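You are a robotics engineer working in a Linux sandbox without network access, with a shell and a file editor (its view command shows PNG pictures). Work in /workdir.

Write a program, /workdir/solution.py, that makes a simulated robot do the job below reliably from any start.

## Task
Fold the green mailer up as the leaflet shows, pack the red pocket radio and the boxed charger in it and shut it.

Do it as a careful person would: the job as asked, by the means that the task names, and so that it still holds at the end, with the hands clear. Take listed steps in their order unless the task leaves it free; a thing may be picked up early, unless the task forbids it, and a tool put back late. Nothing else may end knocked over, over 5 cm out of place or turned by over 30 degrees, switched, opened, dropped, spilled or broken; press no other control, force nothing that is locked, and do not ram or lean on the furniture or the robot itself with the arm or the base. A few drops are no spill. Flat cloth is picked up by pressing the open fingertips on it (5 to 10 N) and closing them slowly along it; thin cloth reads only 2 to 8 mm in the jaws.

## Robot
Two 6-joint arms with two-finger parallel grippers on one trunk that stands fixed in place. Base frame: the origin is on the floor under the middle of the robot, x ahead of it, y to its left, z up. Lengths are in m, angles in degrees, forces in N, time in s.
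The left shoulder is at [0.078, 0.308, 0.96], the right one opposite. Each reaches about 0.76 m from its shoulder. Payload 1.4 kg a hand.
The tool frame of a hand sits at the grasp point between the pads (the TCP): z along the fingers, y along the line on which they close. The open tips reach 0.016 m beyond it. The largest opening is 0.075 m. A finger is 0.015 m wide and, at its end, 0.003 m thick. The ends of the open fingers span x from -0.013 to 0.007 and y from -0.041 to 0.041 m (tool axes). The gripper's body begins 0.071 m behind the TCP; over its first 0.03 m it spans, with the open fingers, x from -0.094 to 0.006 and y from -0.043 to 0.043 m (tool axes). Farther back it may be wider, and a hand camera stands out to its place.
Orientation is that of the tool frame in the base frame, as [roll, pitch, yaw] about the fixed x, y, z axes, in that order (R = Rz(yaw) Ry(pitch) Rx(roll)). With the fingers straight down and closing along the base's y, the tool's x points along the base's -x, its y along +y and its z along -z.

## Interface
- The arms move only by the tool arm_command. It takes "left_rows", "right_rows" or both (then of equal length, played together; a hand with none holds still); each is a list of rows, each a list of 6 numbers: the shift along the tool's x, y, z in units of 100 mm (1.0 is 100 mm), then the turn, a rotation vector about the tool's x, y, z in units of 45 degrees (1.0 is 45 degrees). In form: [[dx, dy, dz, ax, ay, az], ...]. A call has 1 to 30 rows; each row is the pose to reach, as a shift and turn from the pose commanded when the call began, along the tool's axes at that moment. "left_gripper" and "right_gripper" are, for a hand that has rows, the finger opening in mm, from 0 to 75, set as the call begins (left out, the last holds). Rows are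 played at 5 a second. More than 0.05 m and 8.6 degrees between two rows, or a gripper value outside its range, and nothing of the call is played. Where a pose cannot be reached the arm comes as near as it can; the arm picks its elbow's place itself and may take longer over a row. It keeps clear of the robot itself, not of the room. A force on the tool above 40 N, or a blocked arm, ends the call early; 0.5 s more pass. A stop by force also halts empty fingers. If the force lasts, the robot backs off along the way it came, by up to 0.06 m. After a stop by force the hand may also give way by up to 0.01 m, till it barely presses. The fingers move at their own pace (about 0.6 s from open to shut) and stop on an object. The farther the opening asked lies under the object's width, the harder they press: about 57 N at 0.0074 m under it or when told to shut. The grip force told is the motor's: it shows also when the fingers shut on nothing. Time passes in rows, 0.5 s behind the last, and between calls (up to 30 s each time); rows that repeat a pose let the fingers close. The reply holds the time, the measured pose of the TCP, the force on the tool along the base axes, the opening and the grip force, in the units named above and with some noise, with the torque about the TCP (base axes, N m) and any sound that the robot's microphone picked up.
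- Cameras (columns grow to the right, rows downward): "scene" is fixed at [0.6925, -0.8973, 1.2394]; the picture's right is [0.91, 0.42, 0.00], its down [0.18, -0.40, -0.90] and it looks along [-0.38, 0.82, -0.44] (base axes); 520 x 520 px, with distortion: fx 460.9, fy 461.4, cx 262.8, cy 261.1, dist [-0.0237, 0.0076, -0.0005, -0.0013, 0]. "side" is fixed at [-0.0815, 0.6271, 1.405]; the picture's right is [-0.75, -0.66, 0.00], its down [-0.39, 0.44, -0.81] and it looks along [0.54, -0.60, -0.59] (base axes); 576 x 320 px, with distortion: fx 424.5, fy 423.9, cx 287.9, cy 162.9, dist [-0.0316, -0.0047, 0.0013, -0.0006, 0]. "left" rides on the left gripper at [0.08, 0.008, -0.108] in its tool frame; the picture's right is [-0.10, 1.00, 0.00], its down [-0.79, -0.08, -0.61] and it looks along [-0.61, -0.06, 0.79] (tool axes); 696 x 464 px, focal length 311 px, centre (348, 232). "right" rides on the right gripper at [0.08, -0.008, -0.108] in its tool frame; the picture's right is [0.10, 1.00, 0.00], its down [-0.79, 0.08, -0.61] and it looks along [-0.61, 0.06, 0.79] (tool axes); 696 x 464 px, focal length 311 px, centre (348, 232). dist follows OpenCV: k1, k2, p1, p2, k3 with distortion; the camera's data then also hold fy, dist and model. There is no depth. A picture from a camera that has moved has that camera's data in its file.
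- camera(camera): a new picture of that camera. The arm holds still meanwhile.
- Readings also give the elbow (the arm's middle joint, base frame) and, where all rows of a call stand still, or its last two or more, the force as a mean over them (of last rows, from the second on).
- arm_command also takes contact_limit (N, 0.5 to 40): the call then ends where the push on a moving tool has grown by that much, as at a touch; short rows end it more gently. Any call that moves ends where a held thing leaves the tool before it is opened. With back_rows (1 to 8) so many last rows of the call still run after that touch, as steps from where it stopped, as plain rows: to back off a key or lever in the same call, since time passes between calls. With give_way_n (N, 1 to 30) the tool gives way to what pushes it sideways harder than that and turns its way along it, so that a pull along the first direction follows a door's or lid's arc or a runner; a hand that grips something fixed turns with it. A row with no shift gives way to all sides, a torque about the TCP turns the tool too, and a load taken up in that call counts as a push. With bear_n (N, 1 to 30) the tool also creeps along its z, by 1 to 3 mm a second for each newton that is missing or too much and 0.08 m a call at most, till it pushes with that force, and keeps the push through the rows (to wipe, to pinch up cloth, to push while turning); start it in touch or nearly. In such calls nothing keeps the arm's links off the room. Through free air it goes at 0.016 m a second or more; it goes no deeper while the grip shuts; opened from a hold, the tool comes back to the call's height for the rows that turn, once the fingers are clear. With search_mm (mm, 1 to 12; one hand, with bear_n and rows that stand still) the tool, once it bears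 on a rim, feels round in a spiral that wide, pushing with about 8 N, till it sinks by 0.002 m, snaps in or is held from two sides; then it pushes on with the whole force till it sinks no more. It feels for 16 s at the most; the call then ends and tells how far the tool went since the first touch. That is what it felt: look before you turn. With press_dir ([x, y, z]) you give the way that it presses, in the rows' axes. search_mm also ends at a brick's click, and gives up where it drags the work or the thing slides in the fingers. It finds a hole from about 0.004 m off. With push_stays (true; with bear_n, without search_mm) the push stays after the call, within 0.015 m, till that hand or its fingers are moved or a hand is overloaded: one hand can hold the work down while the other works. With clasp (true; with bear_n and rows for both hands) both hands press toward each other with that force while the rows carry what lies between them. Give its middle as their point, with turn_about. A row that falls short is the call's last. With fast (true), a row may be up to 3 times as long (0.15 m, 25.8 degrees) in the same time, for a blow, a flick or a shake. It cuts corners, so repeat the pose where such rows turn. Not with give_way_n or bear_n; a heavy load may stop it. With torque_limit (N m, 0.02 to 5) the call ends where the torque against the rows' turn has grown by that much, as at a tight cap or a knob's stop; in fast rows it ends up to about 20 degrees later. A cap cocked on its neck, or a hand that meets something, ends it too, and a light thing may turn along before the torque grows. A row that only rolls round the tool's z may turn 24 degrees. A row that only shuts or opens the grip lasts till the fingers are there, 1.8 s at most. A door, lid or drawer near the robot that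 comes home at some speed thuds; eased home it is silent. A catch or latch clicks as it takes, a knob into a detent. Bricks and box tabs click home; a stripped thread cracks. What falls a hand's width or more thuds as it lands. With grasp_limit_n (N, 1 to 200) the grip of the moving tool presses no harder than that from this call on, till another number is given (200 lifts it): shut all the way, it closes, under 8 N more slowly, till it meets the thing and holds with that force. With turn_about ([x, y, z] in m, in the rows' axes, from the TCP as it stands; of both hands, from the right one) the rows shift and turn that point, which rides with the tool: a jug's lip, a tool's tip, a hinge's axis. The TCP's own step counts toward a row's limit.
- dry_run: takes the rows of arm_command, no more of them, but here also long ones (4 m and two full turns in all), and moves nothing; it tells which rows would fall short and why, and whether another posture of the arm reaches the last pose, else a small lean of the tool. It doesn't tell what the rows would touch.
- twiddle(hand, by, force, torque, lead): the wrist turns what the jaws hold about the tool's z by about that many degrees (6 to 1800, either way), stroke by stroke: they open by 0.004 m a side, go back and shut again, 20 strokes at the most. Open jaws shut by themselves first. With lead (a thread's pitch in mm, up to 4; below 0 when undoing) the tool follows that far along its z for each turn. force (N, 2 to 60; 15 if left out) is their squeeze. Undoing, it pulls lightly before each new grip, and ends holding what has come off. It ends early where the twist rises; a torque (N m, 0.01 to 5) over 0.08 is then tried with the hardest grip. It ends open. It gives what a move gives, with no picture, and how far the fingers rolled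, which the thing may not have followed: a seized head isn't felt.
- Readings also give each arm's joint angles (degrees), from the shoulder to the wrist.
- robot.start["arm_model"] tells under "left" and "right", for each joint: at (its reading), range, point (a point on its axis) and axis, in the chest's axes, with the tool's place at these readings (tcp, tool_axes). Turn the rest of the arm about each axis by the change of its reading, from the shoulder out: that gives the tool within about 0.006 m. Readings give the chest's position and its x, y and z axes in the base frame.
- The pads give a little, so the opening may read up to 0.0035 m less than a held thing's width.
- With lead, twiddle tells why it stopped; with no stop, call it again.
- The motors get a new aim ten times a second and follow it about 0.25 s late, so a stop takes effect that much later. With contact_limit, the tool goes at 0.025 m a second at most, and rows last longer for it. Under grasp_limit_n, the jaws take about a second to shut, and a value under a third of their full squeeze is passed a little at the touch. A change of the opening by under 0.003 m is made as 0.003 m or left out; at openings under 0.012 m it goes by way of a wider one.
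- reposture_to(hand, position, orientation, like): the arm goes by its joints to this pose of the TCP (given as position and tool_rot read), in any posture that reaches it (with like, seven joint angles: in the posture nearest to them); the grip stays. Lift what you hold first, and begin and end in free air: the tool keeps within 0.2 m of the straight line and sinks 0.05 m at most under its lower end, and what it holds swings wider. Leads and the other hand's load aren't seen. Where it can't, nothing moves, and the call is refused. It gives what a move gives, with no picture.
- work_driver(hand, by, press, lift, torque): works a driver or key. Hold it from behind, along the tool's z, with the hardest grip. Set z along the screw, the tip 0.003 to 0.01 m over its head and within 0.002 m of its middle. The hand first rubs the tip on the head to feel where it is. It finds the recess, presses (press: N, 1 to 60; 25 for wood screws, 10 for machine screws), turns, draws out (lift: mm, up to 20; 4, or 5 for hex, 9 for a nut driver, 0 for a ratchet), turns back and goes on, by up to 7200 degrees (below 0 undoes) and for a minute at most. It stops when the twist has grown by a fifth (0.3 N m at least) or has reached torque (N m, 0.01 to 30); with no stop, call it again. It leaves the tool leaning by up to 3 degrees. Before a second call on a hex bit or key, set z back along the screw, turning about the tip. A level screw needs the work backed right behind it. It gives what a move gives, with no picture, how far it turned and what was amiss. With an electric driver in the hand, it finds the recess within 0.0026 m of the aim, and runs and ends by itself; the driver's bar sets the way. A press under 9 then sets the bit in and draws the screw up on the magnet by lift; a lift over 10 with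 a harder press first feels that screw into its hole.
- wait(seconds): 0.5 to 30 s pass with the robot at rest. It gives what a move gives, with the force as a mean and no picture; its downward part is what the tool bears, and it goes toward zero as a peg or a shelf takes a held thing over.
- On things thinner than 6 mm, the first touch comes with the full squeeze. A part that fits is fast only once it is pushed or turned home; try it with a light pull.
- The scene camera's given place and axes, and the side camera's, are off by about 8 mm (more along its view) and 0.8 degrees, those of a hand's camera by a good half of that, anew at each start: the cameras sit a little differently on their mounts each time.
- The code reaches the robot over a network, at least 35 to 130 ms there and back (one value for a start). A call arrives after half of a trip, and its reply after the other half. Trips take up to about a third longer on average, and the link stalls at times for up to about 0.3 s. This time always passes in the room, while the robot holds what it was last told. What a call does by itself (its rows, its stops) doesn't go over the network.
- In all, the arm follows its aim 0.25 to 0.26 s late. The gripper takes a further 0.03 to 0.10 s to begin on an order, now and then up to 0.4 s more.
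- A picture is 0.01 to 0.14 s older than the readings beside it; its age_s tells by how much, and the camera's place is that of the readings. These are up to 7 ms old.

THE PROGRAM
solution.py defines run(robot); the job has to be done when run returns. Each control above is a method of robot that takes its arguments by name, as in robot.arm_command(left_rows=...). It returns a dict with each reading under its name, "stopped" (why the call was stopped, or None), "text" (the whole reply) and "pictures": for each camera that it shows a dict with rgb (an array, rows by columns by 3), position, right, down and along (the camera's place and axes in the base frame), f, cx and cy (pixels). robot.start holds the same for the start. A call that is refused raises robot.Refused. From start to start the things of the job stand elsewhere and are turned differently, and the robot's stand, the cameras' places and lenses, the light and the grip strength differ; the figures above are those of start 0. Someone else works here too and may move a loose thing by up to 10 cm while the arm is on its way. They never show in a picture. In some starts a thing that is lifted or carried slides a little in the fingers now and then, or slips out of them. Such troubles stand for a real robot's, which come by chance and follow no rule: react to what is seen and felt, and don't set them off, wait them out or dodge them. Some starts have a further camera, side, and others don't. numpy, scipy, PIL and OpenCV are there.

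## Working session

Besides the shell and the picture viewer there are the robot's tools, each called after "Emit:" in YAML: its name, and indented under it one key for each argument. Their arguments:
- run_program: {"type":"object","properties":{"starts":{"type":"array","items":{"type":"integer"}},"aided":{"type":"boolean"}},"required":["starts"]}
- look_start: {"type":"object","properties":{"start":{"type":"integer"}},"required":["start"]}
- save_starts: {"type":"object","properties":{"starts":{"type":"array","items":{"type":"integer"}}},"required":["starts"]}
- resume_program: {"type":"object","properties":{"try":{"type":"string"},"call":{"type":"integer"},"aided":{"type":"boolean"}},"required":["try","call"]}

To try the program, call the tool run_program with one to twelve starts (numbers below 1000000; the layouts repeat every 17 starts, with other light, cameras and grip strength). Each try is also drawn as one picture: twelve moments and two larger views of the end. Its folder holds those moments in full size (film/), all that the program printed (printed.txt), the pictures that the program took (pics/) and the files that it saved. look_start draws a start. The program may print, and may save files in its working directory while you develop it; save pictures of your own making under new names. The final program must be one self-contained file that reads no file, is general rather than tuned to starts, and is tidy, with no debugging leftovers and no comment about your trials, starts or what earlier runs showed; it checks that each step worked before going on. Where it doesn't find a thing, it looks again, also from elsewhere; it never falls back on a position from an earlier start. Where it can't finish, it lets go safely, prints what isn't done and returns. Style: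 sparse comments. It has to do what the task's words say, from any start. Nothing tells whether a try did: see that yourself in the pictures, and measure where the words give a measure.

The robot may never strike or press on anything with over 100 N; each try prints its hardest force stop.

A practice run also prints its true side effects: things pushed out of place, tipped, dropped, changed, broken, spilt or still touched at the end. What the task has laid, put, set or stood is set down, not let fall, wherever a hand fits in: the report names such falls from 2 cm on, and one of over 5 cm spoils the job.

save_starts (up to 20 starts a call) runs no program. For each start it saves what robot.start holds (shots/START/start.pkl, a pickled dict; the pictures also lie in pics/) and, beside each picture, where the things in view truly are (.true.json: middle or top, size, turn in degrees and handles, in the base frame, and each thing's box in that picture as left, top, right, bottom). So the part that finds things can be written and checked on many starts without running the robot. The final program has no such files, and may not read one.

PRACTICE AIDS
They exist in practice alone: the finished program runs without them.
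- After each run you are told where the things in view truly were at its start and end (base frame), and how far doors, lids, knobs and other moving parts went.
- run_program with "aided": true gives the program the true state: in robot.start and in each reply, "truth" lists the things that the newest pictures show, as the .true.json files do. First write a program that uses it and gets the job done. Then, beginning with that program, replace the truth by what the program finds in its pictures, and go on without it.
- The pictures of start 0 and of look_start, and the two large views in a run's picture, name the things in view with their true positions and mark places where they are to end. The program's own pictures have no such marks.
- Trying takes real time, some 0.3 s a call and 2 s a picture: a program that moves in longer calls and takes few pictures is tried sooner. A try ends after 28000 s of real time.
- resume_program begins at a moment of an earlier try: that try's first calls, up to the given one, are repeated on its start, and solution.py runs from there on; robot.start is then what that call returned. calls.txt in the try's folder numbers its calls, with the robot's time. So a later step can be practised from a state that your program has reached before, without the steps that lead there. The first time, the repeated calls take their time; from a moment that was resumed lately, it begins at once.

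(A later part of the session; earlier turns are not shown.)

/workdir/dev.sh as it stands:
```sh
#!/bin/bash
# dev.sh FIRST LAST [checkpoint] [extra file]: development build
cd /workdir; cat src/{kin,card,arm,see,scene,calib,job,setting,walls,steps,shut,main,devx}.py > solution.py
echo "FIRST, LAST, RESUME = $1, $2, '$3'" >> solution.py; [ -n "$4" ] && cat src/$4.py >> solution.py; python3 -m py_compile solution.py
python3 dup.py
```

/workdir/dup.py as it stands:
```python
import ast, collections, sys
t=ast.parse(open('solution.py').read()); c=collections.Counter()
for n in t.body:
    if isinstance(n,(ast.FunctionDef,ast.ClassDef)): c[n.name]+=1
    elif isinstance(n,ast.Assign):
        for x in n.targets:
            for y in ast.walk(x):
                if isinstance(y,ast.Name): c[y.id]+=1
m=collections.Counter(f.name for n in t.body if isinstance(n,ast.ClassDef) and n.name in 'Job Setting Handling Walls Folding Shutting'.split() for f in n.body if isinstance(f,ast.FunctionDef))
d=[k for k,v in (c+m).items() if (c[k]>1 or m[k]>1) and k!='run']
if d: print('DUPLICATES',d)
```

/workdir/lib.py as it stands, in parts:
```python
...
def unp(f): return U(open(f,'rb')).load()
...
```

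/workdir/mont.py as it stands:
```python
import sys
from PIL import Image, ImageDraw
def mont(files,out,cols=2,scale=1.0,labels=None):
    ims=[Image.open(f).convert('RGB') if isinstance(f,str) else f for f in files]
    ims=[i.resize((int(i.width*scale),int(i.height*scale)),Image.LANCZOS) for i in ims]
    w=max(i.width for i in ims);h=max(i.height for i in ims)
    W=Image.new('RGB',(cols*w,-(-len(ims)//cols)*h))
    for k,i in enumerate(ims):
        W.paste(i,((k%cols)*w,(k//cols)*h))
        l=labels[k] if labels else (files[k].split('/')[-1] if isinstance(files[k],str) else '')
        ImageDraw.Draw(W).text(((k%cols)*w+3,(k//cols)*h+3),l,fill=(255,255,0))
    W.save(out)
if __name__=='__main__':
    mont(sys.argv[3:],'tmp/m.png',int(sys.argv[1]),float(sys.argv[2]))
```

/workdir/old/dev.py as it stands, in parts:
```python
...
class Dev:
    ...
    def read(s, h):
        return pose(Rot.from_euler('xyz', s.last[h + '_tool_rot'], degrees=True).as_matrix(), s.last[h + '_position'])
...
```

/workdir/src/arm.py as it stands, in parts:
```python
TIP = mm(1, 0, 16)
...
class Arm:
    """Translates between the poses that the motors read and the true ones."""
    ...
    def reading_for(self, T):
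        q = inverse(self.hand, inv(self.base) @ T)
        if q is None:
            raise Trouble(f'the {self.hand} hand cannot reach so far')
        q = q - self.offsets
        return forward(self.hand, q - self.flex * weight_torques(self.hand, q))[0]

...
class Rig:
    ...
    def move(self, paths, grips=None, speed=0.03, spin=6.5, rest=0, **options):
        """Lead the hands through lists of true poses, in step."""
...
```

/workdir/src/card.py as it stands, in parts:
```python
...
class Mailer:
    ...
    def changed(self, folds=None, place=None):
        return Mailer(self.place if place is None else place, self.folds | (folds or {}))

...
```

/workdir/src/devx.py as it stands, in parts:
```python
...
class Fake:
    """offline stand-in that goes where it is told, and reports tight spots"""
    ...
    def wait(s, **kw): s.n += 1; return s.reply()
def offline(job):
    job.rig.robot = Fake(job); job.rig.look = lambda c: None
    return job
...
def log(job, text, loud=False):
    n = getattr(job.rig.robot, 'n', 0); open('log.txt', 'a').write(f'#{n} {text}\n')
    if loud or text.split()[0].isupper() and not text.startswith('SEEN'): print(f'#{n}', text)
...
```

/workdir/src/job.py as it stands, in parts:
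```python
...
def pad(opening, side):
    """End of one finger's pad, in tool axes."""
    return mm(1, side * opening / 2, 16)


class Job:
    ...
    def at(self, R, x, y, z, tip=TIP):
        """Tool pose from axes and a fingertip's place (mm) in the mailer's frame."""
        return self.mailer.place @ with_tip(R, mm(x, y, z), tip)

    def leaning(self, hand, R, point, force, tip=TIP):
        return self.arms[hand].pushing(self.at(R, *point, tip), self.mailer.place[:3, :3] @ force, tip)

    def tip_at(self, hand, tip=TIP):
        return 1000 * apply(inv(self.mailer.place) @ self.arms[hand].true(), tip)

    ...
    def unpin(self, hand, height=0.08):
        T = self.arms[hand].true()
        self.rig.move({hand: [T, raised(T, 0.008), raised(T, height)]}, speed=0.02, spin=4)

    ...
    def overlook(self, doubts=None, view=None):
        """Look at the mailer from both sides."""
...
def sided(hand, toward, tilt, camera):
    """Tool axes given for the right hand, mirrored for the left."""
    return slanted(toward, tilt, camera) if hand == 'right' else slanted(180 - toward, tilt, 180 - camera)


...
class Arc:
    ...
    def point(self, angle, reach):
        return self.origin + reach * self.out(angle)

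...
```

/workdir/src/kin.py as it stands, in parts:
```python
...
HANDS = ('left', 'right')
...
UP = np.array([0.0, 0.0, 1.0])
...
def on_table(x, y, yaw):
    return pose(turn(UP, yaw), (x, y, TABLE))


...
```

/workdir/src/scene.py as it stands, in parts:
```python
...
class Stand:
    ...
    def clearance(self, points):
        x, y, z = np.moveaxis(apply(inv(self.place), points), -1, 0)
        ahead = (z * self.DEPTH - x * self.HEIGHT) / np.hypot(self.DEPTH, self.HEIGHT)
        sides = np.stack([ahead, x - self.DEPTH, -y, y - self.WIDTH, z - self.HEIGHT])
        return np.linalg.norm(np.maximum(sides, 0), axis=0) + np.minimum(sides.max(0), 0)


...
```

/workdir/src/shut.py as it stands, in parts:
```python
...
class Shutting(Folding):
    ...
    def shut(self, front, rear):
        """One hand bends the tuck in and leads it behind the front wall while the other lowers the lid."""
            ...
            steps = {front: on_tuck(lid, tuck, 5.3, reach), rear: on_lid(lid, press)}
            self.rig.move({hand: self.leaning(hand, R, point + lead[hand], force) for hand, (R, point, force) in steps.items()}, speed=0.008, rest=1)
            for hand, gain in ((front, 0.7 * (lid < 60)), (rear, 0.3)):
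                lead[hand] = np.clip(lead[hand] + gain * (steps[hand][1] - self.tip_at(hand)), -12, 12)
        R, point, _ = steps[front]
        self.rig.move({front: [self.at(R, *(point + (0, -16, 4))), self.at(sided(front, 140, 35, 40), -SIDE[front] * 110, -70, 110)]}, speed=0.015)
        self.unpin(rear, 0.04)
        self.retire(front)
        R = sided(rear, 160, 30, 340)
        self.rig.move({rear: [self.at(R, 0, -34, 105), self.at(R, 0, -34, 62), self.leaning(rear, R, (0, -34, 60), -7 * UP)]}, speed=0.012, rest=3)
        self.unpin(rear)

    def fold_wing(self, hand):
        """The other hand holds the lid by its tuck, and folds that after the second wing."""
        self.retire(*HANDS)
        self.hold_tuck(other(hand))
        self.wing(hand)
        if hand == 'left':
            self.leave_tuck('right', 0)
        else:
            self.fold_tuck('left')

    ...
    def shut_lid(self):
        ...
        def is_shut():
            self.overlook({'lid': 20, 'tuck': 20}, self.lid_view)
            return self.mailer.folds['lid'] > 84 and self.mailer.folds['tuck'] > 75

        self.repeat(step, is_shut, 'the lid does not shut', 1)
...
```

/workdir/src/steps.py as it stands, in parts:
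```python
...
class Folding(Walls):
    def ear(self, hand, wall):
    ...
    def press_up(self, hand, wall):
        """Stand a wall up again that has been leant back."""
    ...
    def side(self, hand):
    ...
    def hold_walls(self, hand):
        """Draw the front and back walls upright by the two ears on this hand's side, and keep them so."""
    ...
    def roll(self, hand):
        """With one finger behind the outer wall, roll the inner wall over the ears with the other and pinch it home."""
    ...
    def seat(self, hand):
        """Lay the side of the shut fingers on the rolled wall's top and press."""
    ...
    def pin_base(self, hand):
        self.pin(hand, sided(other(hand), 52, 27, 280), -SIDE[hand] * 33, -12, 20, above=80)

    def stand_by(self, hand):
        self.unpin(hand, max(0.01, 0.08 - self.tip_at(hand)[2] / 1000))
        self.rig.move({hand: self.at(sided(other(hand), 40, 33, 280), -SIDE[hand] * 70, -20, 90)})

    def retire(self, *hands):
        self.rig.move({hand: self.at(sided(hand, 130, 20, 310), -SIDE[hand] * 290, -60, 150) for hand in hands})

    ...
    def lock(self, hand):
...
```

```bash
cd /workdir && python3 - <<'E'
p='src/shut.py'; s=open(p).read()
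a=s.index("        R = sided(rear, 160, 30, 340)"); b=s.index("    def fold_wing")
s=s[:a]+'''
    def press_lid(self, hand):
        """Press the lid home; tells whether it went all the way down."""
        R = sided(hand, 160, 30, 340)
        self.rig.move({hand: [self.at(R, 0, -34, 105), self.at(R, 0, -34, 62), self.leaning(hand, R, (0, -34, 60), -7 * UP)]}, speed=0.012, rest=3)
        height = self.tip_at(hand)[2]
        log(self, f'pressed to {height:.1f}')  #D
        self.unpin(hand)
        return height < 66

'''+s[b:]
s=s.replace("""            self.overlook({'lid': 20, 'tuck': 20}, self.lid_view)
            return self.mailer.folds['lid'] > 84 and self.mailer.folds['tuck'] > 75
""","""            down = self.press_lid('right')
            self.overlook({'lid': 20, 'tuck': 20}, self.lid_view)
            return down and self.mailer.folds['lid'] > 76 and self.mailer.folds['tuck'] > 75
""")
open(p,'w').write(s)
E
./dev.sh 0 9
```

```text
(no output)
```

Emit:
run_program:
  starts: [34,40,48]
  aided: true

```text
start 34: the program ran to its end; ended at 613 s after 326 calls; force stops 0; side effects: none; picture: runs/076_start34/film.png
truly, at the start (base frame, m): green mailer middle [0.472, -0.104, 0.741], turned -95.0 degrees; red pocket radio middle [0.548, -0.313, 0.749], turned 49.0 degrees; green mailer inside top [0.476, -0.105, 0.743], turned -95.0 degrees; boxed charger middle [0.362, 0.16, 0.748], turned -160.0 degrees; green mailer left front ear middle [0.403, 0.014, 0.741], turned to -0.0 degrees (shut 90.0, open 0.0); green mailer front wall middle [0.392, -0.098, 0.741], turned to 0.0 degrees (shut 90.0, open 0.0); green mailer left outer wall middle [0.482, 0.018, 0.741], turned to -0.0 degrees (shut 90.0, open 0.0);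 green mailer left wall top middle [0.485, 0.05, 0.741], turned to -0.0 degrees (shut 90.0, open 0.0); green mailer left inner wall middle [0.488, 0.081, 0.741], turned to -0.0 degrees (shut 90.0, open 0.0); green mailer right front ear middle [0.384, -0.21, 0.741], turned to -0.0 degrees (shut 90.0, open 0.0); green mailer left back ear middle [0.56, 0.001, 0.741], turned to 0.0 degrees (shut 90.0, open 0.0); green mailer back wall middle [0.553, -0.111, 0.741], turned to -0.0 degrees (shut 90.0, open 0.0); green mailer right inner wall middle [0.457, -0.29, 0.741], turned to -0.0 degrees (shut 90.0, open 0.0); green mailer right outer wall middle [0.462, -0.226, 0.741], turned to -0.0 degrees (shut 90.0, open 0.0); green mailer right wall top middle [0.459, -0.259, 0.741], turned to -0.0 degrees (shut 90.0, open 0.0); green mailer left lid wing middle [0.64, -0.015, 0.741], turned to 0.0 degrees (shut 90.0, open 0.0)
truly, at the end (base frame, m): green mailer middle [0.386, -0.033, 0.742], turned -86.0 degrees; red pocket radio middle [0.469, -0.447, 0.749], turned 17.0 degrees; green mailer inside top [0.39, -0.033, 0.743], turned -86.0 degrees; boxed charger middle [0.368, 0.365, 0.748], turned -168.0 degrees; green mailer left front ear middle [0.345, 0.055, 0.773], turned to 88.2 degrees (shut 90.0, open 0.0); green mailer right front ear middle [0.358, -0.125, 0.773], turned to 90.0 degrees (shut 90.0, open 0.0); green mailer left wall top middle [0.375, 0.121, 0.742], turned to -0.0 degrees (shut 90.0, open 0.0); green mailer left outer wall middle [0.377, 0.089, 0.742], turned to 0.0 degrees (shut 90.0, open 0.0); green mailer left inner wall middle [0.373, 0.153, 0.742], turned to 0.0 degrees (shut 90.0, open 0.0); green mailer front wall middle [0.329, -0.037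, 0.77], turned to 79.5 degrees (shut 90.0, open 0.0); green mailer right outer wall middle [0.395, -0.155, 0.742], turned to 0.0 degrees (shut 90.0, open 0.0); green mailer right wall top middle [0.397, -0.188, 0.742], turned to -0.0 degrees (shut 90.0, open 0.0); green mailer left back ear middle [0.442, 0.065, 0.775], turned to 78.3 degrees (shut 90.0, open 0.0); green mailer right inner wall middle [0.399, -0.219, 0.742], turned to -0.0 degrees (shut 90.0, open 0.0); green mailer right back ear middle [0.469, -0.14, 0.755], turned to -3.4 degrees (shut 90.0, open 0.0); green mailer left lid wing middle [0.521, 0.08, 0.801], turned to 1.4 degrees (shut 90.0, open 0.0)
truly, parts that move: green mailer left front ear turns from 90 (shut) to 0 (open) degrees: -0 at the start, -21.6 to 171.8 on the way, 88.2 at the end; green mailer front wall turns from 90 (shut) to 0 (open) degrees: 0 at the start, 0 to 144.4 on the way, 79.5 at the end; green mailer left outer wall turns from 90 (shut) to 0 (open) degrees: -0 at the start, -0 to 2 on the way, 0 at the end; green mailer left wall top turns from 90 (shut) to 0 (open) degrees: -0 at the start, -0 to -0 on the way, -0 at the end; green mailer left inner wall turns from 90 (shut) to 0 (open) degrees: -0 at the start, -0 to 0.1 on the way, 0 at the end; green mailer right front ear turns from 90 (shut) to 0 (open) degrees: -0 at the start, -21.6 to 172 on the way, 90 at the end; green mailer left back ear turns from 90 (shut) to 0 (open) degrees: 0 at the start, -24.9 to 154.4 on the way, 78.3 at the end; green mailer back wall turns from 90 (shut) to 0 (open) degrees: -0 at the start, -0 to 148.2 on the way, 33 at the end
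#81 ASTRAY ['right'] [np.float64(3.381920721054925)]
  #94 right hand out of reach, approached as far as the arm can: row 2 (row 2: the arm would meet the robot's body; short by 0.007 m and 0.0 degrees)
  #104 right hand out of reach, approached as far as the arm can: row 13 (row 13: the arm would meet the robot's body; short by 0.013 m and 0.0 degrees)
  #108 right hand out of reach, approached as far as the arm can: row 5 (row 5: the arm would meet the robot's body; short by 0.009 m and 1.0 degrees)
  #118 right hand out of reach, approached as far as the arm can: row 10 (row 10: the arm would meet the robot's body; short by 0.011 m and 0.0 degrees)
  #122 right hand out of reach, approached as far as the arm can: row 5 (row 5: the arm would meet the robot's body; short by 0.008 m and 1.0 degrees)
#204 TIGHT route right -0.001
#278 AGAIN the right ears do not stay folded in
#302 AGAIN the right ears do not stay folded in
#326 AGAIN the right ears do not stay folded in
#326 TROUBLE in the ears: the right ears do not stay folded in

start 40: the program ran to its end; ended at 556 s after 294 calls; force stops 0; side effects: none; picture: runs/076_start40/film.png
truly, at the start (base frame, m): green mailer middle [0.548, -0.133, 0.741], turned 53.0 degrees; red pocket radio middle [0.703, -0.307, 0.749], turned -6.0 degrees; green mailer inside top [0.545, -0.13, 0.743], turned 53.0 degrees; boxed charger middle [0.511, 0.251, 0.748], turned 159.0 degrees; green mailer tuck flap middle [0.361, 0.01, 0.741], turned to -0.0 degrees (shut 90.0, open 0.0); green mailer lid middle [0.421, -0.036, 0.741], turned to -0.0 degrees (shut 90.0, open 0.0); green mailer right lid wing middle [0.484, 0.046, 0.741], turned to 0.0 degrees (shut 90.0, open 0.0); green mailer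 left back ear middle [0.417, -0.174, 0.741], turned to 0.0 degrees (shut 90.0, open 0.0); green mailer left lid wing middle [0.358, -0.118, 0.741], turned to 0.0 degrees (shut 90.0, open 0.0); green mailer left inner wall middle [0.435, -0.281, 0.741], turned to -0.0 degrees (shut 90.0, open 0.0); green mailer left wall top middle [0.454, -0.256, 0.741], turned to -0.0 degrees (shut 90.0, open 0.0); green mailer left outer wall middle [0.474, -0.23, 0.741], turned to -0.0 degrees (shut 90.0, open 0.0); green mailer back wall middle [0.484, -0.084, 0.741], turned to -0.0 degrees (shut 90.0, open 0.0); green mailer right back ear middle [0.553, 0.004, 0.741], turned to 0.0 degrees (shut 90.0, open 0.0); green mailer left front ear middle [0.543, -0.27, 0.741], turned to -0.0 degrees (shut 90.0, open 0.0); green mailer right outer wall middle [0.622, -0.036, 0.741], turned to -0.0 degrees (shut 90.0, open 0.0)
truly, at the end (base frame, m): green mailer middle [0.399, -0.035, 0.742], turned -86.0 degrees; red pocket radio middle [0.703, -0.307, 0.749], turned -6.0 degrees; green mailer inside top [0.403, -0.035, 0.743], turned -86.0 degrees; boxed charger middle [0.505, 0.366, 0.748], turned -170.0 degrees; green mailer left front ear middle [0.359, 0.053, 0.772], turned to 88.6 degrees (shut 90.0, open 0.0); green mailer right front ear middle [0.372, -0.127, 0.772], turned to 90.0 degrees (shut 90.0, open 0.0); green mailer left wall top middle [0.388, 0.12, 0.742], turned to -0.0 degrees (shut 90.0, open 0.0); green mailer left outer wall middle [0.39, 0.087, 0.742], turned to 0.3 degrees (shut 90.0, open 0.0); green mailer left inner wall middle [0.386, 0.151, 0.742], turned to 0.0 degrees (shut 90.0, open 0.0); green mailer front wall middle [0.343, -0.039, 0.77],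 turned to 81.9 degrees (shut 90.0, open 0.0); green mailer right outer wall middle [0.407, -0.157, 0.742], turned to 0.0 degrees (shut 90.0, open 0.0); green mailer right wall top middle [0.41, -0.189, 0.742], turned to 0.1 degrees (shut 90.0, open 0.0); green mailer left back ear middle [0.455, 0.063, 0.775], turned to 80.1 degrees (shut 90.0, open 0.0); green mailer right inner wall middle [0.412, -0.221, 0.742], turned to -0.0 degrees (shut 90.0, open 0.0); green mailer right back ear middle [0.482, -0.142, 0.755], turned to -3.4 degrees (shut 90.0, open 0.0); green mailer left lid wing middle [0.534, 0.078, 0.8], turned to 0.0 degrees (shut 90.0, open 0.0)
truly, parts that move: green mailer tuck flap turns from 90 (shut) to 0 (open) degrees: -0 at the start, -1.1 to -0 on the way, -1 at the end; green mailer lid turns from 90 (shut) to 0 (open) degrees: -0 at the start, -0.5 to 6.1 on the way, -0 at the end; green mailer right lid wing turns from 90 (shut) to 0 (open) degrees: 0 at the start, -1.5 to 0 on the way, -1.5 at the end; green mailer left back ear turns from 90 (shut) to 0 (open) degrees: 0 at the start, -24.2 to 157.2 on the way, 80.1 at the end; green mailer left lid wing turns from 90 (shut) to 0 (open) degrees: 0 at the start, 0 to 0 on the way, 0 at the end; green mailer left inner wall turns from 90 (shut) to 0 (open) degrees: -0 at the start, -0 to 0.1 on the way, 0 at the end; green mailer left wall top turns from 90 (shut) to 0 (open) degrees: -0 at the start, -0.1 to -0 on the way, -0 at the end; green mailer left outer wall turns from 90 (shut) to 0 (open) degrees: -0 at the start, -0.1 to 2.2 on the way, 0.3 at the end
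#172 TIGHT route right -0.004
#246 AGAIN the right ears do not stay folded in
#270 AGAIN the right ears do not stay folded in
#294 AGAIN the right ears do not stay folded in
#294 TROUBLE in the ears: the right ears do not stay folded in

start 48: the program ran to its end; ended at 457 s after 244 calls; force stops 0; side effects: none; picture: runs/076_start48/film.png
truly, at the start (base frame, m): green mailer middle [0.422, 0.001, 0.741], turned -152.0 degrees; red pocket radio middle [0.329, -0.261, 0.749], turned 49.0 degrees; green mailer inside top [0.424, -0.003, 0.743], turned -152.0 degrees; boxed charger middle [0.321, 0.424, 0.748], turned 126.0 degrees; leaflet middle [0.562, 0.422, 0.873], turned -102.0 degrees; green mailer right lid wing middle [0.405, -0.188, 0.741], turned to 0.0 degrees (shut 90.0, open 0.0); green mailer right back ear middle [0.359, -0.121, 0.741], turned to 0.0 degrees (shut 90.0, open 0.0); green mailer tuck flap middle [0.531, -0.207, 0.741], turned to -0.0 degrees (shut 90.0, open 0.0); green mailer right inner wall middle [0.257, -0.085, 0.741], turned to -0.0 degrees (shut 90.0, open 0.0); green mailer right wall top middle [0.285, -0.071, 0.741], turned to -0.0 degrees (shut 90.0, open 0.0)
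truly, at the end (base frame, m): green mailer middle [0.357, -0.045, 0.741], turned -93.0 degrees; red pocket radio middle [0.329, -0.422, 0.749], turned 10.0 degrees; green mailer inside top [0.361, -0.045, 0.743], turned -93.0 degrees; boxed charger middle [0.321, 0.424, 0.748], turned 126.0 degrees; green mailer left front ear middle [0.302, 0.071, 0.768], turned to -7.0 degrees (shut 90.0, open 0.0); green mailer right front ear middle [0.289, -0.153, 0.767], turned to -10.7 degrees (shut 90.0, open 0.0); green mailer right outer wall middle [0.351, -0.167, 0.742], turned to 0.3 degrees (shut 90.0, open 0.0); green mailer left wall top middle [0.365, 0.11, 0.742], turned to 0.0 degrees (shut 90.0, open 0.0); green mailer right wall top middle [0.349, -0.199, 0.742], turned to -0.3 degrees (shut 90.0, open 0.0); green mailer left outer wall middle [0.363, 0.078, 0.742], turned to 0.0 degrees (shut 90.0, open 0.0); green mailer left inner wall middle [0.367, 0.141, 0.742], turned to -0.0 degrees (shut 90.0, open 0.0); green mailer front wall middle [0.299, -0.042, 0.769], turned to 76.3 degrees (shut 90.0, open 0.0); green mailer right inner wall middle [0.347, -0.231, 0.742], turned to -0.4 degrees (shut 90.0, open 0.0); green mailer right back ear middle [0.425, -0.161, 0.758], turned to -4.4 degrees (shut 90.0, open 0.0); green mailer left back ear middle [0.437, 0.064, 0.758], turned to -4.4 degrees (shut 90.0, open 0.0); green mailer right lid wing middle [0.487, -0.155, 0.81], turned to 0.1 degrees (shut 90.0, open 0.0)
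truly, parts that move: green mailer right lid wing turns from 90 (shut) to 0 (open) degrees: 0 at the start, 0 to 0.1 on the way, 0.1 at the end; green mailer right back ear turns from 90 (shut) to 0 (open) degrees: 0 at the start, -22.5 to 0.1 on the way, -4.4 at the end; green mailer tuck flap turns from 90 (shut) to 0 (open) degrees: -0 at the start, -1.3 to -0 on the way, -1.1 at the end; green mailer right inner wall turns from 90 (shut) to 0 (open) degrees: -0 at the start, -0.7 to -0 on the way, -0.4 at the end; green mailer right wall top turns from 90 (shut) to 0 (open) degrees: -0 at the start, -8.7 to -0 on the way, -0.3 at the end; green mailer lid turns from 90 (shut) to 0 (open) degrees: -0 at the start, -0.3 to 8.1 on the way, -0.1 at the end; green mailer left front ear turns from 90 (shut) to 0 (open) degrees: -0 at the start, -29 to -0 on the way, -7 at the end; green mailer front wall turns from 90 (shut) to 0 (open) degrees: 0 at the start, -0.8 to 147.5 on the way, 76.3 at the end
#158 TIGHT route right 0.001
  #173 right hand out of reach, approached as far as the arm can: row 10 (row 10: the arm would meet the robot's body; short by 0.018 m and 3.0 degrees)
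  #185 left hand out of reach, approached as far as the arm can: row 7 (row 7: the arm would meet the robot's body; short by 0.011 m and 0.0 degrees)
  #187 left hand out of reach, approached as far as the arm can: row 1 (row 1: the arm would meet the robot's body; short by 0.008 m and 0.0 degrees)
  #189 left hand out of reach, approached as far as the arm can: row 1 (row 1: the arm would meet the robot's body; short by 0.006 m and 0.0 degrees)
  #191 left hand out of reach, approached as far as the arm can: row 1 (row 1: the arm would meet the robot's body; short by 0.009 m and 0.0 degrees)
  #193 left hand out of reach, approached as far as the arm can: row 1 (row 1: the arm would meet the robot's body; short by 0.004 m and 0.0 degrees)
#205 AGAIN the left ears do not stay folded in
  #208 right hand out of reach, approached as far as the arm can: row 10 (row 10: the arm would meet the robot's body; short by 0.004 m and 1.0 degrees)
#224 AGAIN the left ears do not stay folded in
  #227 right hand out of reach, approached as far as the arm can: row 11 (row 11: the arm would meet the robot's body; short by 0.02 m and 4.0 degrees)
#243 AGAIN the left ears do not stay folded in
#243 TROUBLE in the ears: the left ears do not stay folded in
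```

```bash
cd /workdir && for s in 34 40 48; do echo == $s; grep -v "push\|lift r" runs/076_start$s/log.txt | awk '/the front and back/{f=1} f||/table|cal/' | cut -c1-170; done
```

```text
== 34
#42 cal [ 482. -101.] -95 err (array([10.2,  2.7]), np.float64(0.4)) rms 0.87 n 10
#42 table [0.29, 0.85, -0.72, 0.53] stand [0.551, 0.079] 6 A [0.38, -0.02] W -0.15
#42 ck 1 call 42
#80 ck 2 call 80
#147 cal [384. -30.] -178 err (array([9.5, 3.2]), np.float64(0.4)) rms 0.81 n 16
#147 ck 3 call 147
#147 --- the front and back walls t305
#170 SEEN [385. -29.] -178 moved [0. 1.] -0 mis 0.011>0.006 err [9.0, 3.0, 0] b=11/-99 f=18/18 l=-1/-0 b=0/11
#185 SEEN [384. -11.] -178 moved [-1. 18.] -0 mis 0.113>0.007 err [9.0, 4.0, 0] b=81/83 l=3/-0 b=1/-99
#204 TIGHT route right -0.001
#207 SEEN [385. -12.] -177 moved [ 2. -1.] 1 mis 0.020>0.009 err [10.0, 3.0, 1] f=79/79 l=3/-0 b=1/-99
#216 SEEN [383. -32.] -90 moved [ 1. -0.] -0 mis 0.017>0.007 err [10.0, 2.0, 0] 
#216 ck 4 call 216
#216 --- the ears t488
#244 SEEN [385. -30.] -90 moved [2. 2.] -0 mis 0.032>0.008 err [9.0, 2.0, 0] f=85/72 b=68/-99 lfe=85/88 lbe=84/78
#278 SEEN [392. -28.] -87 moved [7. 1.] 3 mis 0.147>0.007 err [10.0, 3.0, 0] f=85/80 b=35/-99 rfe=85/90 rbe=-6/-4
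#278 AGAIN the right ears do not stay folded in
#302 SEEN [394. -30.] -86 moved [ 2. -1.] 0 mis 0.036>0.007 err [10.0, 2.0, 0] f=85/80 b=34/-99 rfe=85/90 rbe=-6/-4
#302 AGAIN the right ears do not stay folded in
#326 SEEN [396. -31.] -86 moved [ 2. -2.] 0 mis 0.031>0.007 err [10.0, 2.0, 0] f=85/80 b=32/-99 rfe=85/90 rbe=-4/-3
#326 AGAIN the right ears do not stay folded in
#326 TROUBLE in the ears: the right ears do not stay folded in
== 40
#42 cal [ 546. -127.] 53 err (array([-1.5,  6.3]), np.float64(-0.0)) rms 0.84 n 10
#42 table [0.32, 0.89, -0.67, 0.58] stand [0.644, 0.108] 0 A [0.39, -0.02] W -0.06
#42 ck 1 call 42
#56 ck 2 call 56
#114 cal [394. -17.] 178 err (array([-2.4,  3.7]), np.float64(0.3)) rms 0.90 n 16
#114 ck 3 call 114
#114 --- the front and back walls t256
#138 SEEN [393. -16.] 178 moved [-0.  2.] -0 mis 0.021>0.005 err [-3.0, 5.0, 0] b=12/-99 f=18/18 l=-2/-0 b=2/12
#153 SEEN [396.  -9.] 179 moved [3. 7.] 1 mis 0.085>0.009 err [-1.0, 1.0, 1] b=92/83 l=-11/0 b=1/-99
#172 TIGHT route right -0.004
#175 SEEN [394.  -6.] 179 moved [-2.  2.] -0 mis 0.026>0.008 err [-3.0, 5.0, 1] f=81/82 l=-3/0 b=1/-99
#184 SEEN [383. -30.] -90 moved [ 2. -0.] -0 mis 0.021>0.006 err [-1.0, 3.0, 1] 
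#184 ck 4 call 184
#184 --- the ears t429
#212 SEEN [386. -29.] -90 moved [3. 0.] -0 mis 0.026>0.007 err [-2.0, 4.0, 1] f=81/75 b=68/-99 lfe=85/89 lbe=82/80
#246 SEEN [392. -29.] -87 moved [7. 1.] 3 mis 0.149>0.007 err [-2.0, 3.0, 0] f=81/82 b=37/-99 rfe=85/90 rbe=-5/-4
#246 AGAIN the right ears do not stay folded in
#270 SEEN [394. -30.] -86 moved [ 2. -1.] 1 mis 0.034>0.007 err [-2.0, 3.0, 1] f=81/82 b=34/-99 rfe=85/90 rbe=-5/-4
#270 AGAIN the right ears do not stay folded in
#294 SEEN [397. -31.] -86 moved [ 3. -2.] 1 mis 0.037>0.007 err [-2.0, 4.0, 0] f=81/82 b=32/-99 rfe=85/90 rbe=-4/-3
#294 AGAIN the right ears do not stay folded in
#294 TROUBLE in the ears: the right ears do not stay folded in
== 48
#42 cal [426.  -2.] -153 err (array([ 4.2, -3. ]), np.float64(-0.6)) rms 0.81 n 10
#42 table [0.18, 0.74, -0.8, 0.67] stand [0.428, 0.219] -11 A [0.335, -0.02] W -0.04
#42 ck 1 call 42
#56 ck 2 call 56
#90 cal [340. -23.] -179 err (array([ 3.7, -3.5]), np.float64(0.3)) rms 0.80 n 16
#90 ck 3 call 90
#90 --- the front and back walls t198
#124 SEEN [341. -24.] -179 moved [ 1. -0.] -0 mis 0.005>0.004 err [5.0, -3.0, 0] b=10/-99 f=17/18 l=1/0 b=-1/10
#139 SEEN [340.  -5.] -178 moved [-1. 19.] 0 mis 0.114>0.007 err [3.0, -3.0, 0] b=82/83 l=1/0 b=0/-99
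#158 TIGHT route right 0.001
#161 SEEN [340.  -3.] -178 moved [-0.  2.] 0 mis 0.017>0.007 err [3.0, -1.0, 0] f=80/81 l=1/0 b=1/-99
#170 SEEN [351. -31.] -91 moved [ 1. -0.] -0 mis 0.010>0.006 err [4.0, -3.0, 0] 
#170 ck 4 call 170
#170 --- the ears t422
#173 right hand out of reach, approached as far as the arm can: row 10 (row 10: the arm would meet the robot's body; short by 0.018 m and 3.0 degrees)
#185 left hand out of reach, approached as far as the arm can: row 7 (row 7: the arm would meet the robot's body; short by 0.011 m and 0.0 degrees)
#187 left hand out of reach, approached as far as the arm can: row 1 (row 1: the arm would meet the robot's body; short by 0.008 m and 0.0 degrees)
#189 left hand out of reach, approached as far as the arm can: row 1 (row 1: the arm would meet the robot's body; short by 0.006 m and 0.0 degrees)
#191 left hand out of reach, approached as far as the arm can: row 1 (row 1: the arm would meet the robot's body; short by 0.009 m and 0.0 degrees)
#193 left hand out of reach, approached as far as the arm can: row 1 (row 1: the arm would meet the robot's body; short by 0.004 m and 0.0 degrees)
#205 SEEN [354. -46.] -88 moved [  3. -15.] 2 mis 0.111>0.007 err [4.0, -2.0, 0] f=81/76 b=53/-99 lfe=85/-7 lbe=-4/-6
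#205 AGAIN the left ears do not stay folded in
#208 right hand out of reach, approached as far as the arm can: row 10 (row 10: the arm would meet the robot's body; short by 0.004 m and 1.0 degrees)
#224 SEEN [358. -48.] -92 moved [ 4. -2.] -3 mis 0.088>0.009 err [4.0, -2.0, 0] f=81/76 b=40/-99 lfe=85/-7 lbe=-3/-5
#224 AGAIN the left ears do not stay folded in
#227 right hand out of reach, approached as far as the arm can: row 11 (row 11: the arm would meet the robot's body; short by 0.02 m and 4.0 degrees)
#243 SEEN [361. -47.] -93 moved [3. 1.] -1 mis 0.036>0.007 err [4.0, -2.0, 0] f=79/76 b=38/-99 lfe=85/-7 lbe=-2/-4
#243 AGAIN the left ears do not stay folded in
#243 TROUBLE in the ears: the left ears do not stay folded in
```

View /workdir/runs/076_start48/film.png

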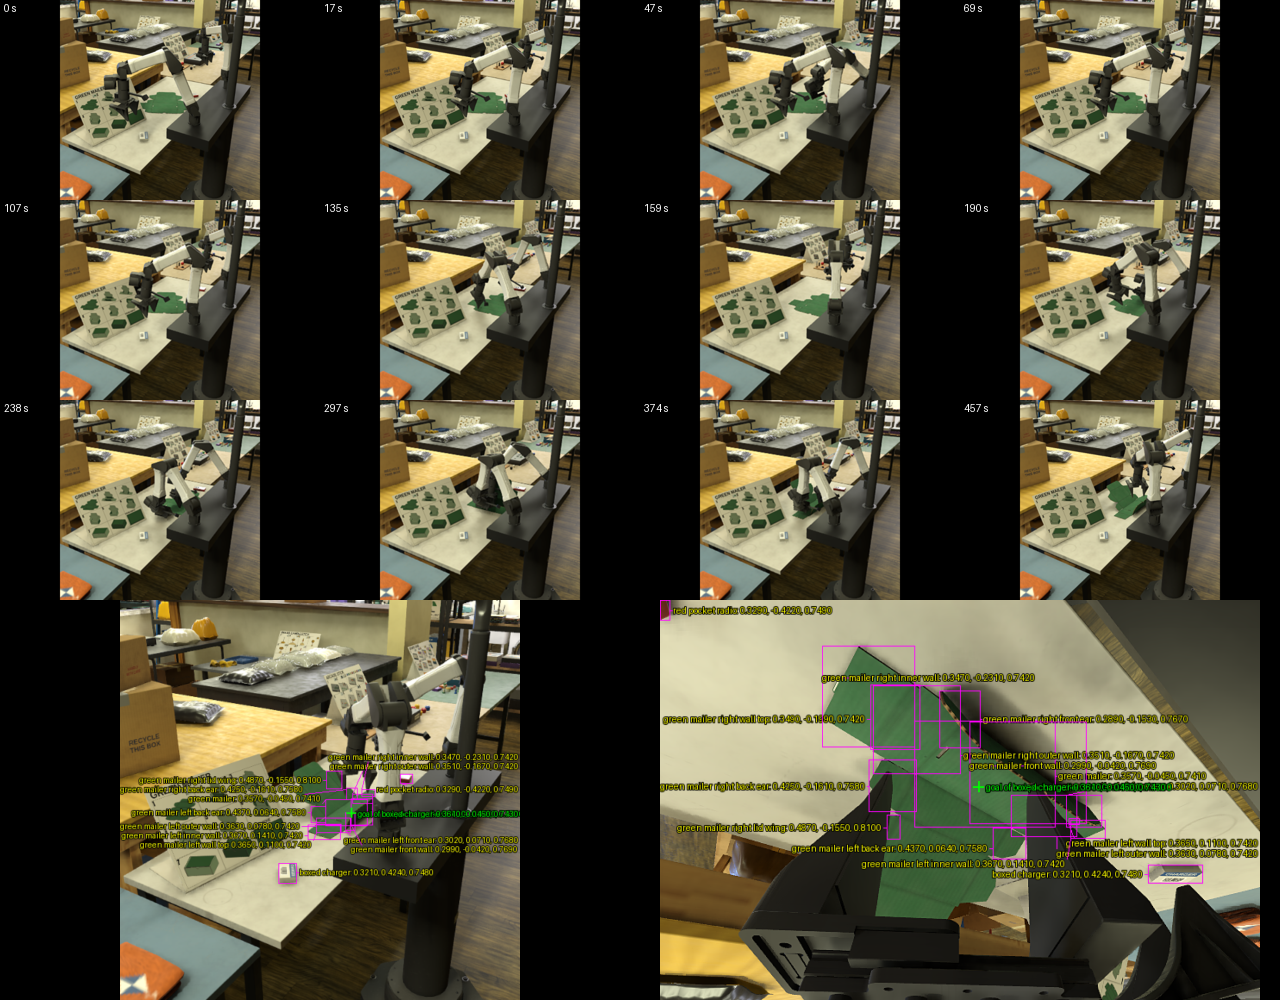

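```bash
cd /workdir && grep -E "^#(94|104|108|118|122) " runs/076_start34/trace.txt | sed 's/dq\[[^]]*\]//g' | cut -c1-170; grep -E "^#(173|185|187|189|191|193|208|227) " runs/076_start48/trace.txt | sed 's/dq\[[^]]*\]//g'| cut -c1-170; grep -n "HULL" src/kin.py src/scene.py | head; sed -n '/^HULL/,/^$/p' src/kin.py src/scene.py | head -30; sed -n 52,131p src/devx.py
```

```text
#94 drag<<lambda><attempt l n3 tip[524, -24, 746]  F[-2, 1, 5] w0 | r n3 tip[368, -308, 746]  F[4, 0, 5] w0
#104 drag<<lambda><attempt l n14 tip[431, 59, 746]  F[-3, -2, 6] w0 | r n14 tip[359, -265, 746]  F[4, -2, 5] w0
#108 drag<<lambda><attempt l n10 tip[435, 64, 746]  F[-1, -2, 4] w0 | r n10 tip[344, -255, 747]  F[0, -2, 2] w0
#118 drag<<lambda><attempt l n11 tip[491, 56, 745]  F[-5, 1, 7] w0 | r n11 tip[356, -265, 746]  F[3, -2, 6] w0
#122 drag<<lambda><attempt l n10 tip[495, 56, 745]  F[-4, 1, 7] w0 | r n10 tip[339, -254, 746]  F[2, 0, 1] w0
#173 pin<pin_base<fold r n12 tip[341, -61, 747]  F[0, -2, 13] w0
#185 ear<fold<attempt l n12 tip[280, 139, 810]  F[0, 0, 1] w0
#187 sweep<ear<fold l n10 tip[279, 138, 808]  F[0, 1, -1] w0
#189 sweep<ear<fold l n14 tip[276, 138, 808]  F[-1, 0, 1] w0
#191 sweep<ear<fold l n15 tip[275, 138, 807]  F[0, 0, 1] w0
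#193 sweep<ear<fold l n17 tip[276, 136, 805]  F[0, 1, 0] w0
#208 pin<pin_base<fold r n12 tip[344, -79, 746]  F[-2, -2, 19] w0
#227 pin<pin_base<fold r n12 tip[346, -80, 746]  F[-2, -1, 20] w0
def cloud(w):
    P = []
    for z in np.arange(-71, -4, 6.):
        x0 = np.interp(z, [-71, -60, 16], [-90, -80, -5]); t = np.interp(z, [-60, -20, 0, 16], [26, 10, 5.5, 3])
        for s in (1, -1):
            P += [(x, s * (w / 2 + y), z) for x in np.linspace(x0, 7, 5) for y in (0, t)]
    P += [(x, y, z) for x in np.linspace(-94, 6, 7) for y in np.linspace(-43, 43, 6) for z in (-71, -86, -101)]
    P += [(-44 + 32 * np.cos(a), 32 * np.sin(a), z) for a in np.arange(0, 6.2, .7) for z in np.arange(-110, -200, -15)]
    P += [(x, y, z) for x in (20, 40) for y in (-15, 15) for z in (-100, -125)]
    P += [(x, y, z) for x in (62, 85, 106) for y in (-24, 0, 24) for z in (-96, -118, -140)]
    return np.array(P) / 1000
def _cyl(c, a, r, t0, t1):
    a = vec(*a); u = unit(np.cross(a, (0.3, 0.5, 0.8))); v = np.cross(a, u)
    return [vec(*c) + t * a + k * r * (np.cos(b) * u + np.sin(b) * v) for t in np.linspace(t0, t1, max(2, int((t1 - t0) / 14))) for b in np.arange(0, 6.2, .45) for k in ((1, .5) if t in (t0, t1) else (1,))]
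L4 = np.array(_cyl((399, 0, 324), (0, 0, 1), 33, 30, 88) + _cyl((325, 0, 324), (0, 1, 0), 34, -38, 38) + _cyl((365, 0, 324), (0, 1, 0), 22, -38, 38)) / 1000
L3 = np.array(_cyl((325, 0, 324), unit((-245, 0, -60)), 32, 20, 250)) / 1000
def body(h, T, w):
    """points of the hand and wrist, for a commanded or true tool pose"""
    q = inverse(h, T); P = [apply(T, cloud(w))]
    if q is not None:
        F = np.eye(4); o = vec(0, 0.3 * SIDE[h], 0.96)
        for j, ((p, a), d) in enumerate(zip(joint_lines(h)[:4], q - HOME)):
            F = F @ about(p, a, d)
            if j == 2: P.append(apply(F, L3 + o))
        P.append(apply(F, L4 + o))
    return np.vstack(P)
def card_gap(m, pts):
    out = {}
    for n, T in m.frames().items():
        q = apply(inv(T), pts); near = np.abs(q[:, 2]) < 0.03; c = (CORNERS[n][:, :2] * 1000).astype(np.float32)
        d = [np.hypot(max(0, -cv2.pointPolygonTest(c, (float(p[0] * 1000), float(p[1] * 1000)), True)), p[2] * 1000) for p in q[near]]
        if d: out[n] = min(d) - 1.35
    return out
LEAFLET = [0.528, 0.13]
def leaflet_gap(P, foot=None):
    x0, y0 = foot or LEAFLET; z = P[:, 2] - TABLE
    front = (x0 - P[:, 0]) * 0.808 + z * 0.589
    return 1000 * np.linalg.norm(np.maximum(np.c_[front, y0 - P[:, 1], z - 0.27], 0), axis=1).min()
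class Fake:
    """offline stand-in that goes where it is told, and reports tight spots"""
    Refused = RuntimeError
    def __init__(s, job):
        s.job = job; s.start = job.rig.reply; s.T = {h: job.arms[h].sent for h in HANDS}; s.n = 0; s.fresh = []; s.truth = {}
    def reply(s):
        r = dict(s.start); r['stopped'] = None; r['text'] = ''
        for h in HANDS:
            r[h + '_position'] = s.T[h][:3, 3]; r[h + '_tool_rot'] = Rot.from_matrix(s.T[h][:3, :3]).as_euler('xyz', degrees=True); r[h + '_grip_width'] = s.job.arms[h].opening / 1000
        return r
    def arm_command(s, **kw):
        s.n += 1; B = dict(s.T); worst = {}; who = sys._getframe(3).f_code.co_name; who2 = sys._getframe(4).f_code.co_name
        def low(k, v, lim):
            if v < lim: worst[k] = min(worst.get(k, 1e9), round(float(v)))
        for i in range(len(kw.get('left_rows') or kw['right_rows'])):
            true = {}
            for h in HANDS:
                a = s.job.arms[h]
                if h + '_rows' in kw:
                    r = np.array(kw[h + '_rows'][i]); T = B[h] @ pose(Rot.from_rotvec(np.radians(45 * r[3:])).as_matrix(), r[:3] / 10)
                    d, g = gap(s.T[h], T); k = 3 if kw.get('fast') else 1
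                    if d > 0.05 * k or g > 8.6 * k: print('ROW TOO LONG', s.n, h, d, g)
                    s.__dict__.setdefault('rec', []).append((s.n, h, T, a.opening, s.job.mailer.changed()))
                    s.T[h] = T; low(h[0] + 'joint', margin(h, T), 4)
                T = a.true(s.T[h]); tip = apply(T, TIP)[2] - TABLE
                if tip < 0: T = raised(T, -tip)
                true[h] = T; P = body(h, T, a.opening)
                if h + '_rows' in kw:
                    if tip > -0.004: low(h[0] + 'table', (P[P[:, 2] > -1][120:, 2].min() - TABLE) * 1000, 8)
                    Q = body(h, s.T[h], a.opening); m = (Q[:, 2] > .83) & (Q[:, 2] < .94)
                    if m.any(): low(h[0] + 'beam', (Q[m, 0].min() - .13) * 1000, 20)
                    low(h[0] + 'leaflet', leaflet_gap(P), 25)
                    if (getattr(s, 'card', 0) or who in ('travel', 'retire', 'stand_off')) and tip > -0.004:
                        for n, v in card_gap(s.job.mailer, P).items(): low(h[0] + ':' + n, v, 4)
            from scipy.spatial import cKDTree
            cl, cr = (body(h, s.T[h], s.job.arms[h].opening) for h in HANDS)
            dd, ii = cKDTree(cl).query(cr); j = dd.argmin()
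            if dd[j] * 1000 < min(20, worst.get('hands', 99)): worst['where'] = (i, (apply(inv(s.T['left']), cl[ii[j]]) * 1000).round().tolist(), (apply(inv(s.T['right']), cr[j]) * 1000).round().tolist())
            low('hands', dd[j] * 1000, 20)
        if worst: print(f'  #{s.n} {who}<{who2}', worst)
        return s.reply()
    def wait(s, **kw): s.n += 1; return s.reply()
```

```bash
cd /workdir && cat lib.py reh.py | head -60; cat > t29.py <<'E'
exec(open('/workdir/lib.py').read())
DRY=1
job,n=unp('runs/076_start48/ck_4.pkl')
leaflet_gap=lambda P: 1000*job.stand.clearance(P).min()
def log(*a,**k): pass
job.rig.robot=Fake(job)
job.retire(*HANDS); job.pin_base('right'); job.ear('left','back'); job.ear('left','front')
E
python3 t29.py
```

```text
import glob,json,pickle,sys,time,os
from PIL import Image
from mont import mont
for f in ('kin','card','arm','see','scene','calib','job','setting','walls','steps','shut','main','devx'): exec(open(f'/workdir/src/{f}.py').read())
np.set_printoptions(suppress=True,precision=2,linewidth=200)
def readpic(f):
    p=json.load(open(f[:-4]+'.json')); p['rgb']=np.array(Image.open(f).convert('RGB')); return p
def draw(v,mailer=None,edges=None):
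    im=v.rgb.copy()
    if mailer is not None:
        for n,T in v.faces(mailer).items():
            pts=clipped(apply(T,CORNERS[n]),v.pose)
            if len(pts)>2: cv2.polylines(im,[np.round(v.project(pts)*8).astype(np.int32)],True,(255,0,255),1,cv2.LINE_AA,3)
    if edges is not None:
        for u in edges.uv: cv2.circle(im,(int(u[0]+.5),int(u[1]+.5)),1,(255,255,0),-1)
    return Image.fromarray(im)
class U(pickle.Unpickler):
    def find_class(s,m,n): return globals()[n] if m=='<run_path>' else super().find_class(m,n)
def unp(f): return U(open(f,'rb')).load()
def reload_seen(run, n):
    cams, before, after, creases, stand, truth = unp(f'/workdir/runs/{run}/seen_{n}.pkl')
    calls = [int(l.split()[0]) for l in open(f'/workdir/runs/{run}/calls.txt') if 'camera' in l]
    fs = sorted(glob.glob(f'/workdir/runs/{run}/pics/*.png'), key=lambda f: int(os.path.basename(f).split('_')[0]))
    of = dict(zip(calls[::-1], fs[::-1])); views = []
    for k, (c, P) in enumerate(cams):
        f = of[n - len(cams) + 1 + k]; assert c in f, f
        v = View(readpic(f), c); v.pose = P; views.append(v)
    return views, before, after, creases, stand, truth
def show_fit(views, m, out='tmp/m.png'):
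    im = Image.new('RGB', (696 * len(views), 464)); [im.paste(draw(v, m), (696 * i, 0)) for i, v in enumerate(views)]; im.save('/workdir/' + out)
def pic_of(run, n):
    calls = [int(l.split()[0]) for l in open(f'/workdir/runs/{run}/calls.txt') if 'camera' in l]
    fs = sorted(glob.glob(f'/workdir/runs/{run}/pics/*.png'), key=lambda f: int(os.path.basename(f).split('_')[0]))
    return dict(zip(calls[::-1], fs[::-1]))[n]
# offline rehearsal of the nominal sequence; records true tool poses in the mailer's frame
import sys,pickle
for f in ('kin','card','arm','see','scene','calib','job','setting','walls','steps','shut','main','devx'): exec(open(f'/workdir/src/{f}.py').read())
def peek(*a,**k): pass
tips=save=polar=tab=peek; DRY=True
_push,_true,TAB=Arm.pushing,Arm.true,{}
key=lambda T: tuple((T[:3,3]*1e5).round())
def pushing(s,T,f,p=TIP):
    A=_push(s,T,f,p); TAB[key(s.reading_for(A))]=T; return A
if os.environ.get('FF'):
    Arm.pushing=pushing
    Arm.true=lambda s,read=None: TAB[key(s.wanted)] if read is None and key(s.wanted) in TAB else _true(s,read)
else:
    Arm.pushing=lambda s,T,f,p=None: T; Arm.true=lambda s,read=None: _true(s,s.wanted if read is None else read); Arm.ahead_of_friction=lambda s,a,b: b
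class R0:
    start=pickle.load(open('/workdir/shots/13/start.pkl','rb'))
def fresh():
    job=Shutting(R0); offline(job); job.rig.robot.card=0; job.mailer=Mailer(on_table(0.38,-0.02,180)); job.rig.move(PARKED); return job
def mark(job,tag): MARKS.append((len(job.rig.robot.rec),tag)); print(f'#{job.rig.robot.n}',tag)
MARKS=[]
if __name__=='__main__':
    job=fresh(); rig=job.rig; Fake.wait
    LEAFLET[:]=[2,2]
    survey=lambda x=80: rig.move({h: job.survey_pose(h, (-SIDE[h] * x, -20, 30)) for h in HANDS}, {'left': 75, 'right': 75})
    mark(job,'off'); job.stand_off(); mark(job,'break'); job.break_creases(); mark(job,'off'); job.stand_off(); mark(job,'back'); job.back_wall(); mark(job,'off'); job.stand_off(); mark(job,'front'); job.front_wall()
    mark(job,'carry'); job.carry(on_table(0.38,-0.03,-90)); mark(job,'survey'); survey()
  #3 pin<pin_base {'rbeam': 10}
  #4 ear<<module> {'lleaflet': 2}
  #5 sweep<ear {'lleaflet': 6}
  #14 ear<<module> {'lbeam': 0}
  #15 sweep<ear {'lbeam': 10}
```

```bash
cd /workdir && cat > t30.py <<'E'
# t30.py RUN c,y ... : tight spots of the later stages with the box at (c, y)
exec(open('/workdir/lib.py').read())
import io,contextlib,ast
DRY=1
src=open('/workdir/src/devx.py').read(); src=src[src.index('class Fake'):src.index('def offline')].replace("- .13) * 1000, 20)","- .13) * 1000, 36)").replace("leaflet_gap(P), 25)","leaflet_gap(P), 30)")
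exec(src)
def log(*a,**k): pass
tab=stage=log
_push,_true,TAB=Arm.pushing,Arm.true,{}
key=lambda T: tuple((T[:3,3]*1e5).round())
def pushing(s,T,f,p=TIP):
    A=_push(s,T,f,p); TAB[key(s.reading_for(A))]=T; return A
Arm.pushing=pushing
Arm.true=lambda s,read=None: TAB[key(s.wanted)] if read is None and key(s.wanted) in TAB else _true(s,s.wanted if read is None else read)
Job.clamp=lambda s,h,f: s.rig.move({}, {h: 2})
Job.lift_edge=lambda s,h,arc,reach,R,st: s.rig.move({h: [s.at(R,*(arc.point(0,reach+10)+z*UP),pad(46, np.sign(R[:, 1] @ arc.out(0)))) for z in (40,0)]},{h:46})
leaflet_gap=lambda P: 1000*job.stand.clearance(P).min()
for spec in sys.argv[2:]:
    job,n=unp(f'runs/{sys.argv[1]}/ck_4.pkl'); v=list(map(float,spec.split(',')))+[-90]
    job.rig.robot=Fake(job); job.second=on_table(*v[:3]); job.mailer=job.mailer.changed({'back':78},place=job.second)
    print('==',spec)
    steps=[('L',lambda: job.retire(*HANDS)),('pinR',lambda: job.pin_base('right')),('Lback',lambda: job.ear('left','back')),('Lfront',lambda: job.ear('left','front')),('sb',lambda: job.stand_by('right')),
      ('L',lambda: job.retire(*HANDS)),('pinL',lambda: job.pin_base('left')),('Rback',lambda: job.ear('right','back')),('Rfront',lambda: job.ear('right','front')),
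      ('upF',lambda: job.press_up('right','front')),('upB',lambda: job.press_up('right','back')),('sb',lambda: job.stand_by('left')),('L',lambda: job.retire(*HANDS)),
      ('Lside',lambda: job.side('left')),('hold',lambda: job.hold_walls('right')),('Lroll',lambda: job.roll('left')),('Lseat',lambda: job.seat('left')),('L',lambda: job.retire(*HANDS)),
      ('Rside',lambda: job.side('right')),('Rlock',lambda: job.lock('right'))]
    if os.environ.get('LATE'): steps=[('Lwing',lambda: job.fold_wing('left')),('Rwing',lambda: job.fold_wing('right')),('L',lambda: job.retire(*HANDS)),('shut',lambda: job.shut('left','right')),('press',lambda: job.press_lid('right'))]; job.mailer=job.mailer.changed({'back':90,'front':90})
    if os.environ.get('N'): steps=steps[:int(os.environ['N'])]
    out=[]
    for name,f in steps:
        b=io.StringIO(); worst={}
        try:
            with contextlib.redirect_stdout(b): f()
        except Trouble as e: worst['FAIL']=0
        for l in b.getvalue().splitlines():
            if '{' in l:
                for k,x in eval(l[l.index('{'):],{'np':np}).items():
                    if k!='where' and ':' not in k and k!='hands': worst[k]=min(x,worst.get(k,1e9))
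        if worst: out.append(name+' '+' '.join(f'{k}{x}' for k,x in worst.items()))
    print(' | '.join(out))
E
(python3 t30.py 076_start48 .35,-.03 .38,-.03 > tmp/a.txt &  python3 t30.py 076_start48 .38,-.07 .38,-.10 > tmp/b.txt; wait); cat tmp/a.txt tmp/b.txt
```

```text
== .35,-.03
pinR rbeam10 | Lback lleaflet2 | Lfront lbeam-3 | sb rbeam22 | pinL lbeam21 | Rfront rbeam-3 | upF rbeam7 | upB rbeam25 | sb lbeam22 | Lside rbeam10 ltable7 | Lroll lbeam35 | Lseat ltable6 | Rside lbeam21 rtable8 | Rlock ltable6
== .38,-.03
Lback lleaflet-9 | Lfront lbeam27 | Rfront rbeam27 | Lside ltable8 | Lseat ltable4 | Rside rtable8 | Rlock ltable4
== .38,-.07
Lback lleaflet6 | Lfront lbeam30 | Rfront rbeam27 | Lside ltable7 | Lroll lleaflet27 | Lseat ltable4 | L ltable8 | Rside rtable8 | Rlock ltable4
== .38,-.10
Lback lleaflet5 | Lfront lbeam30 | Rfront rbeam28 | upB rjoint3 | Lside ltable7 | Lroll lleaflet24 | Lseat ltable4 | Rside rtable7 | Rlock ltable4
```

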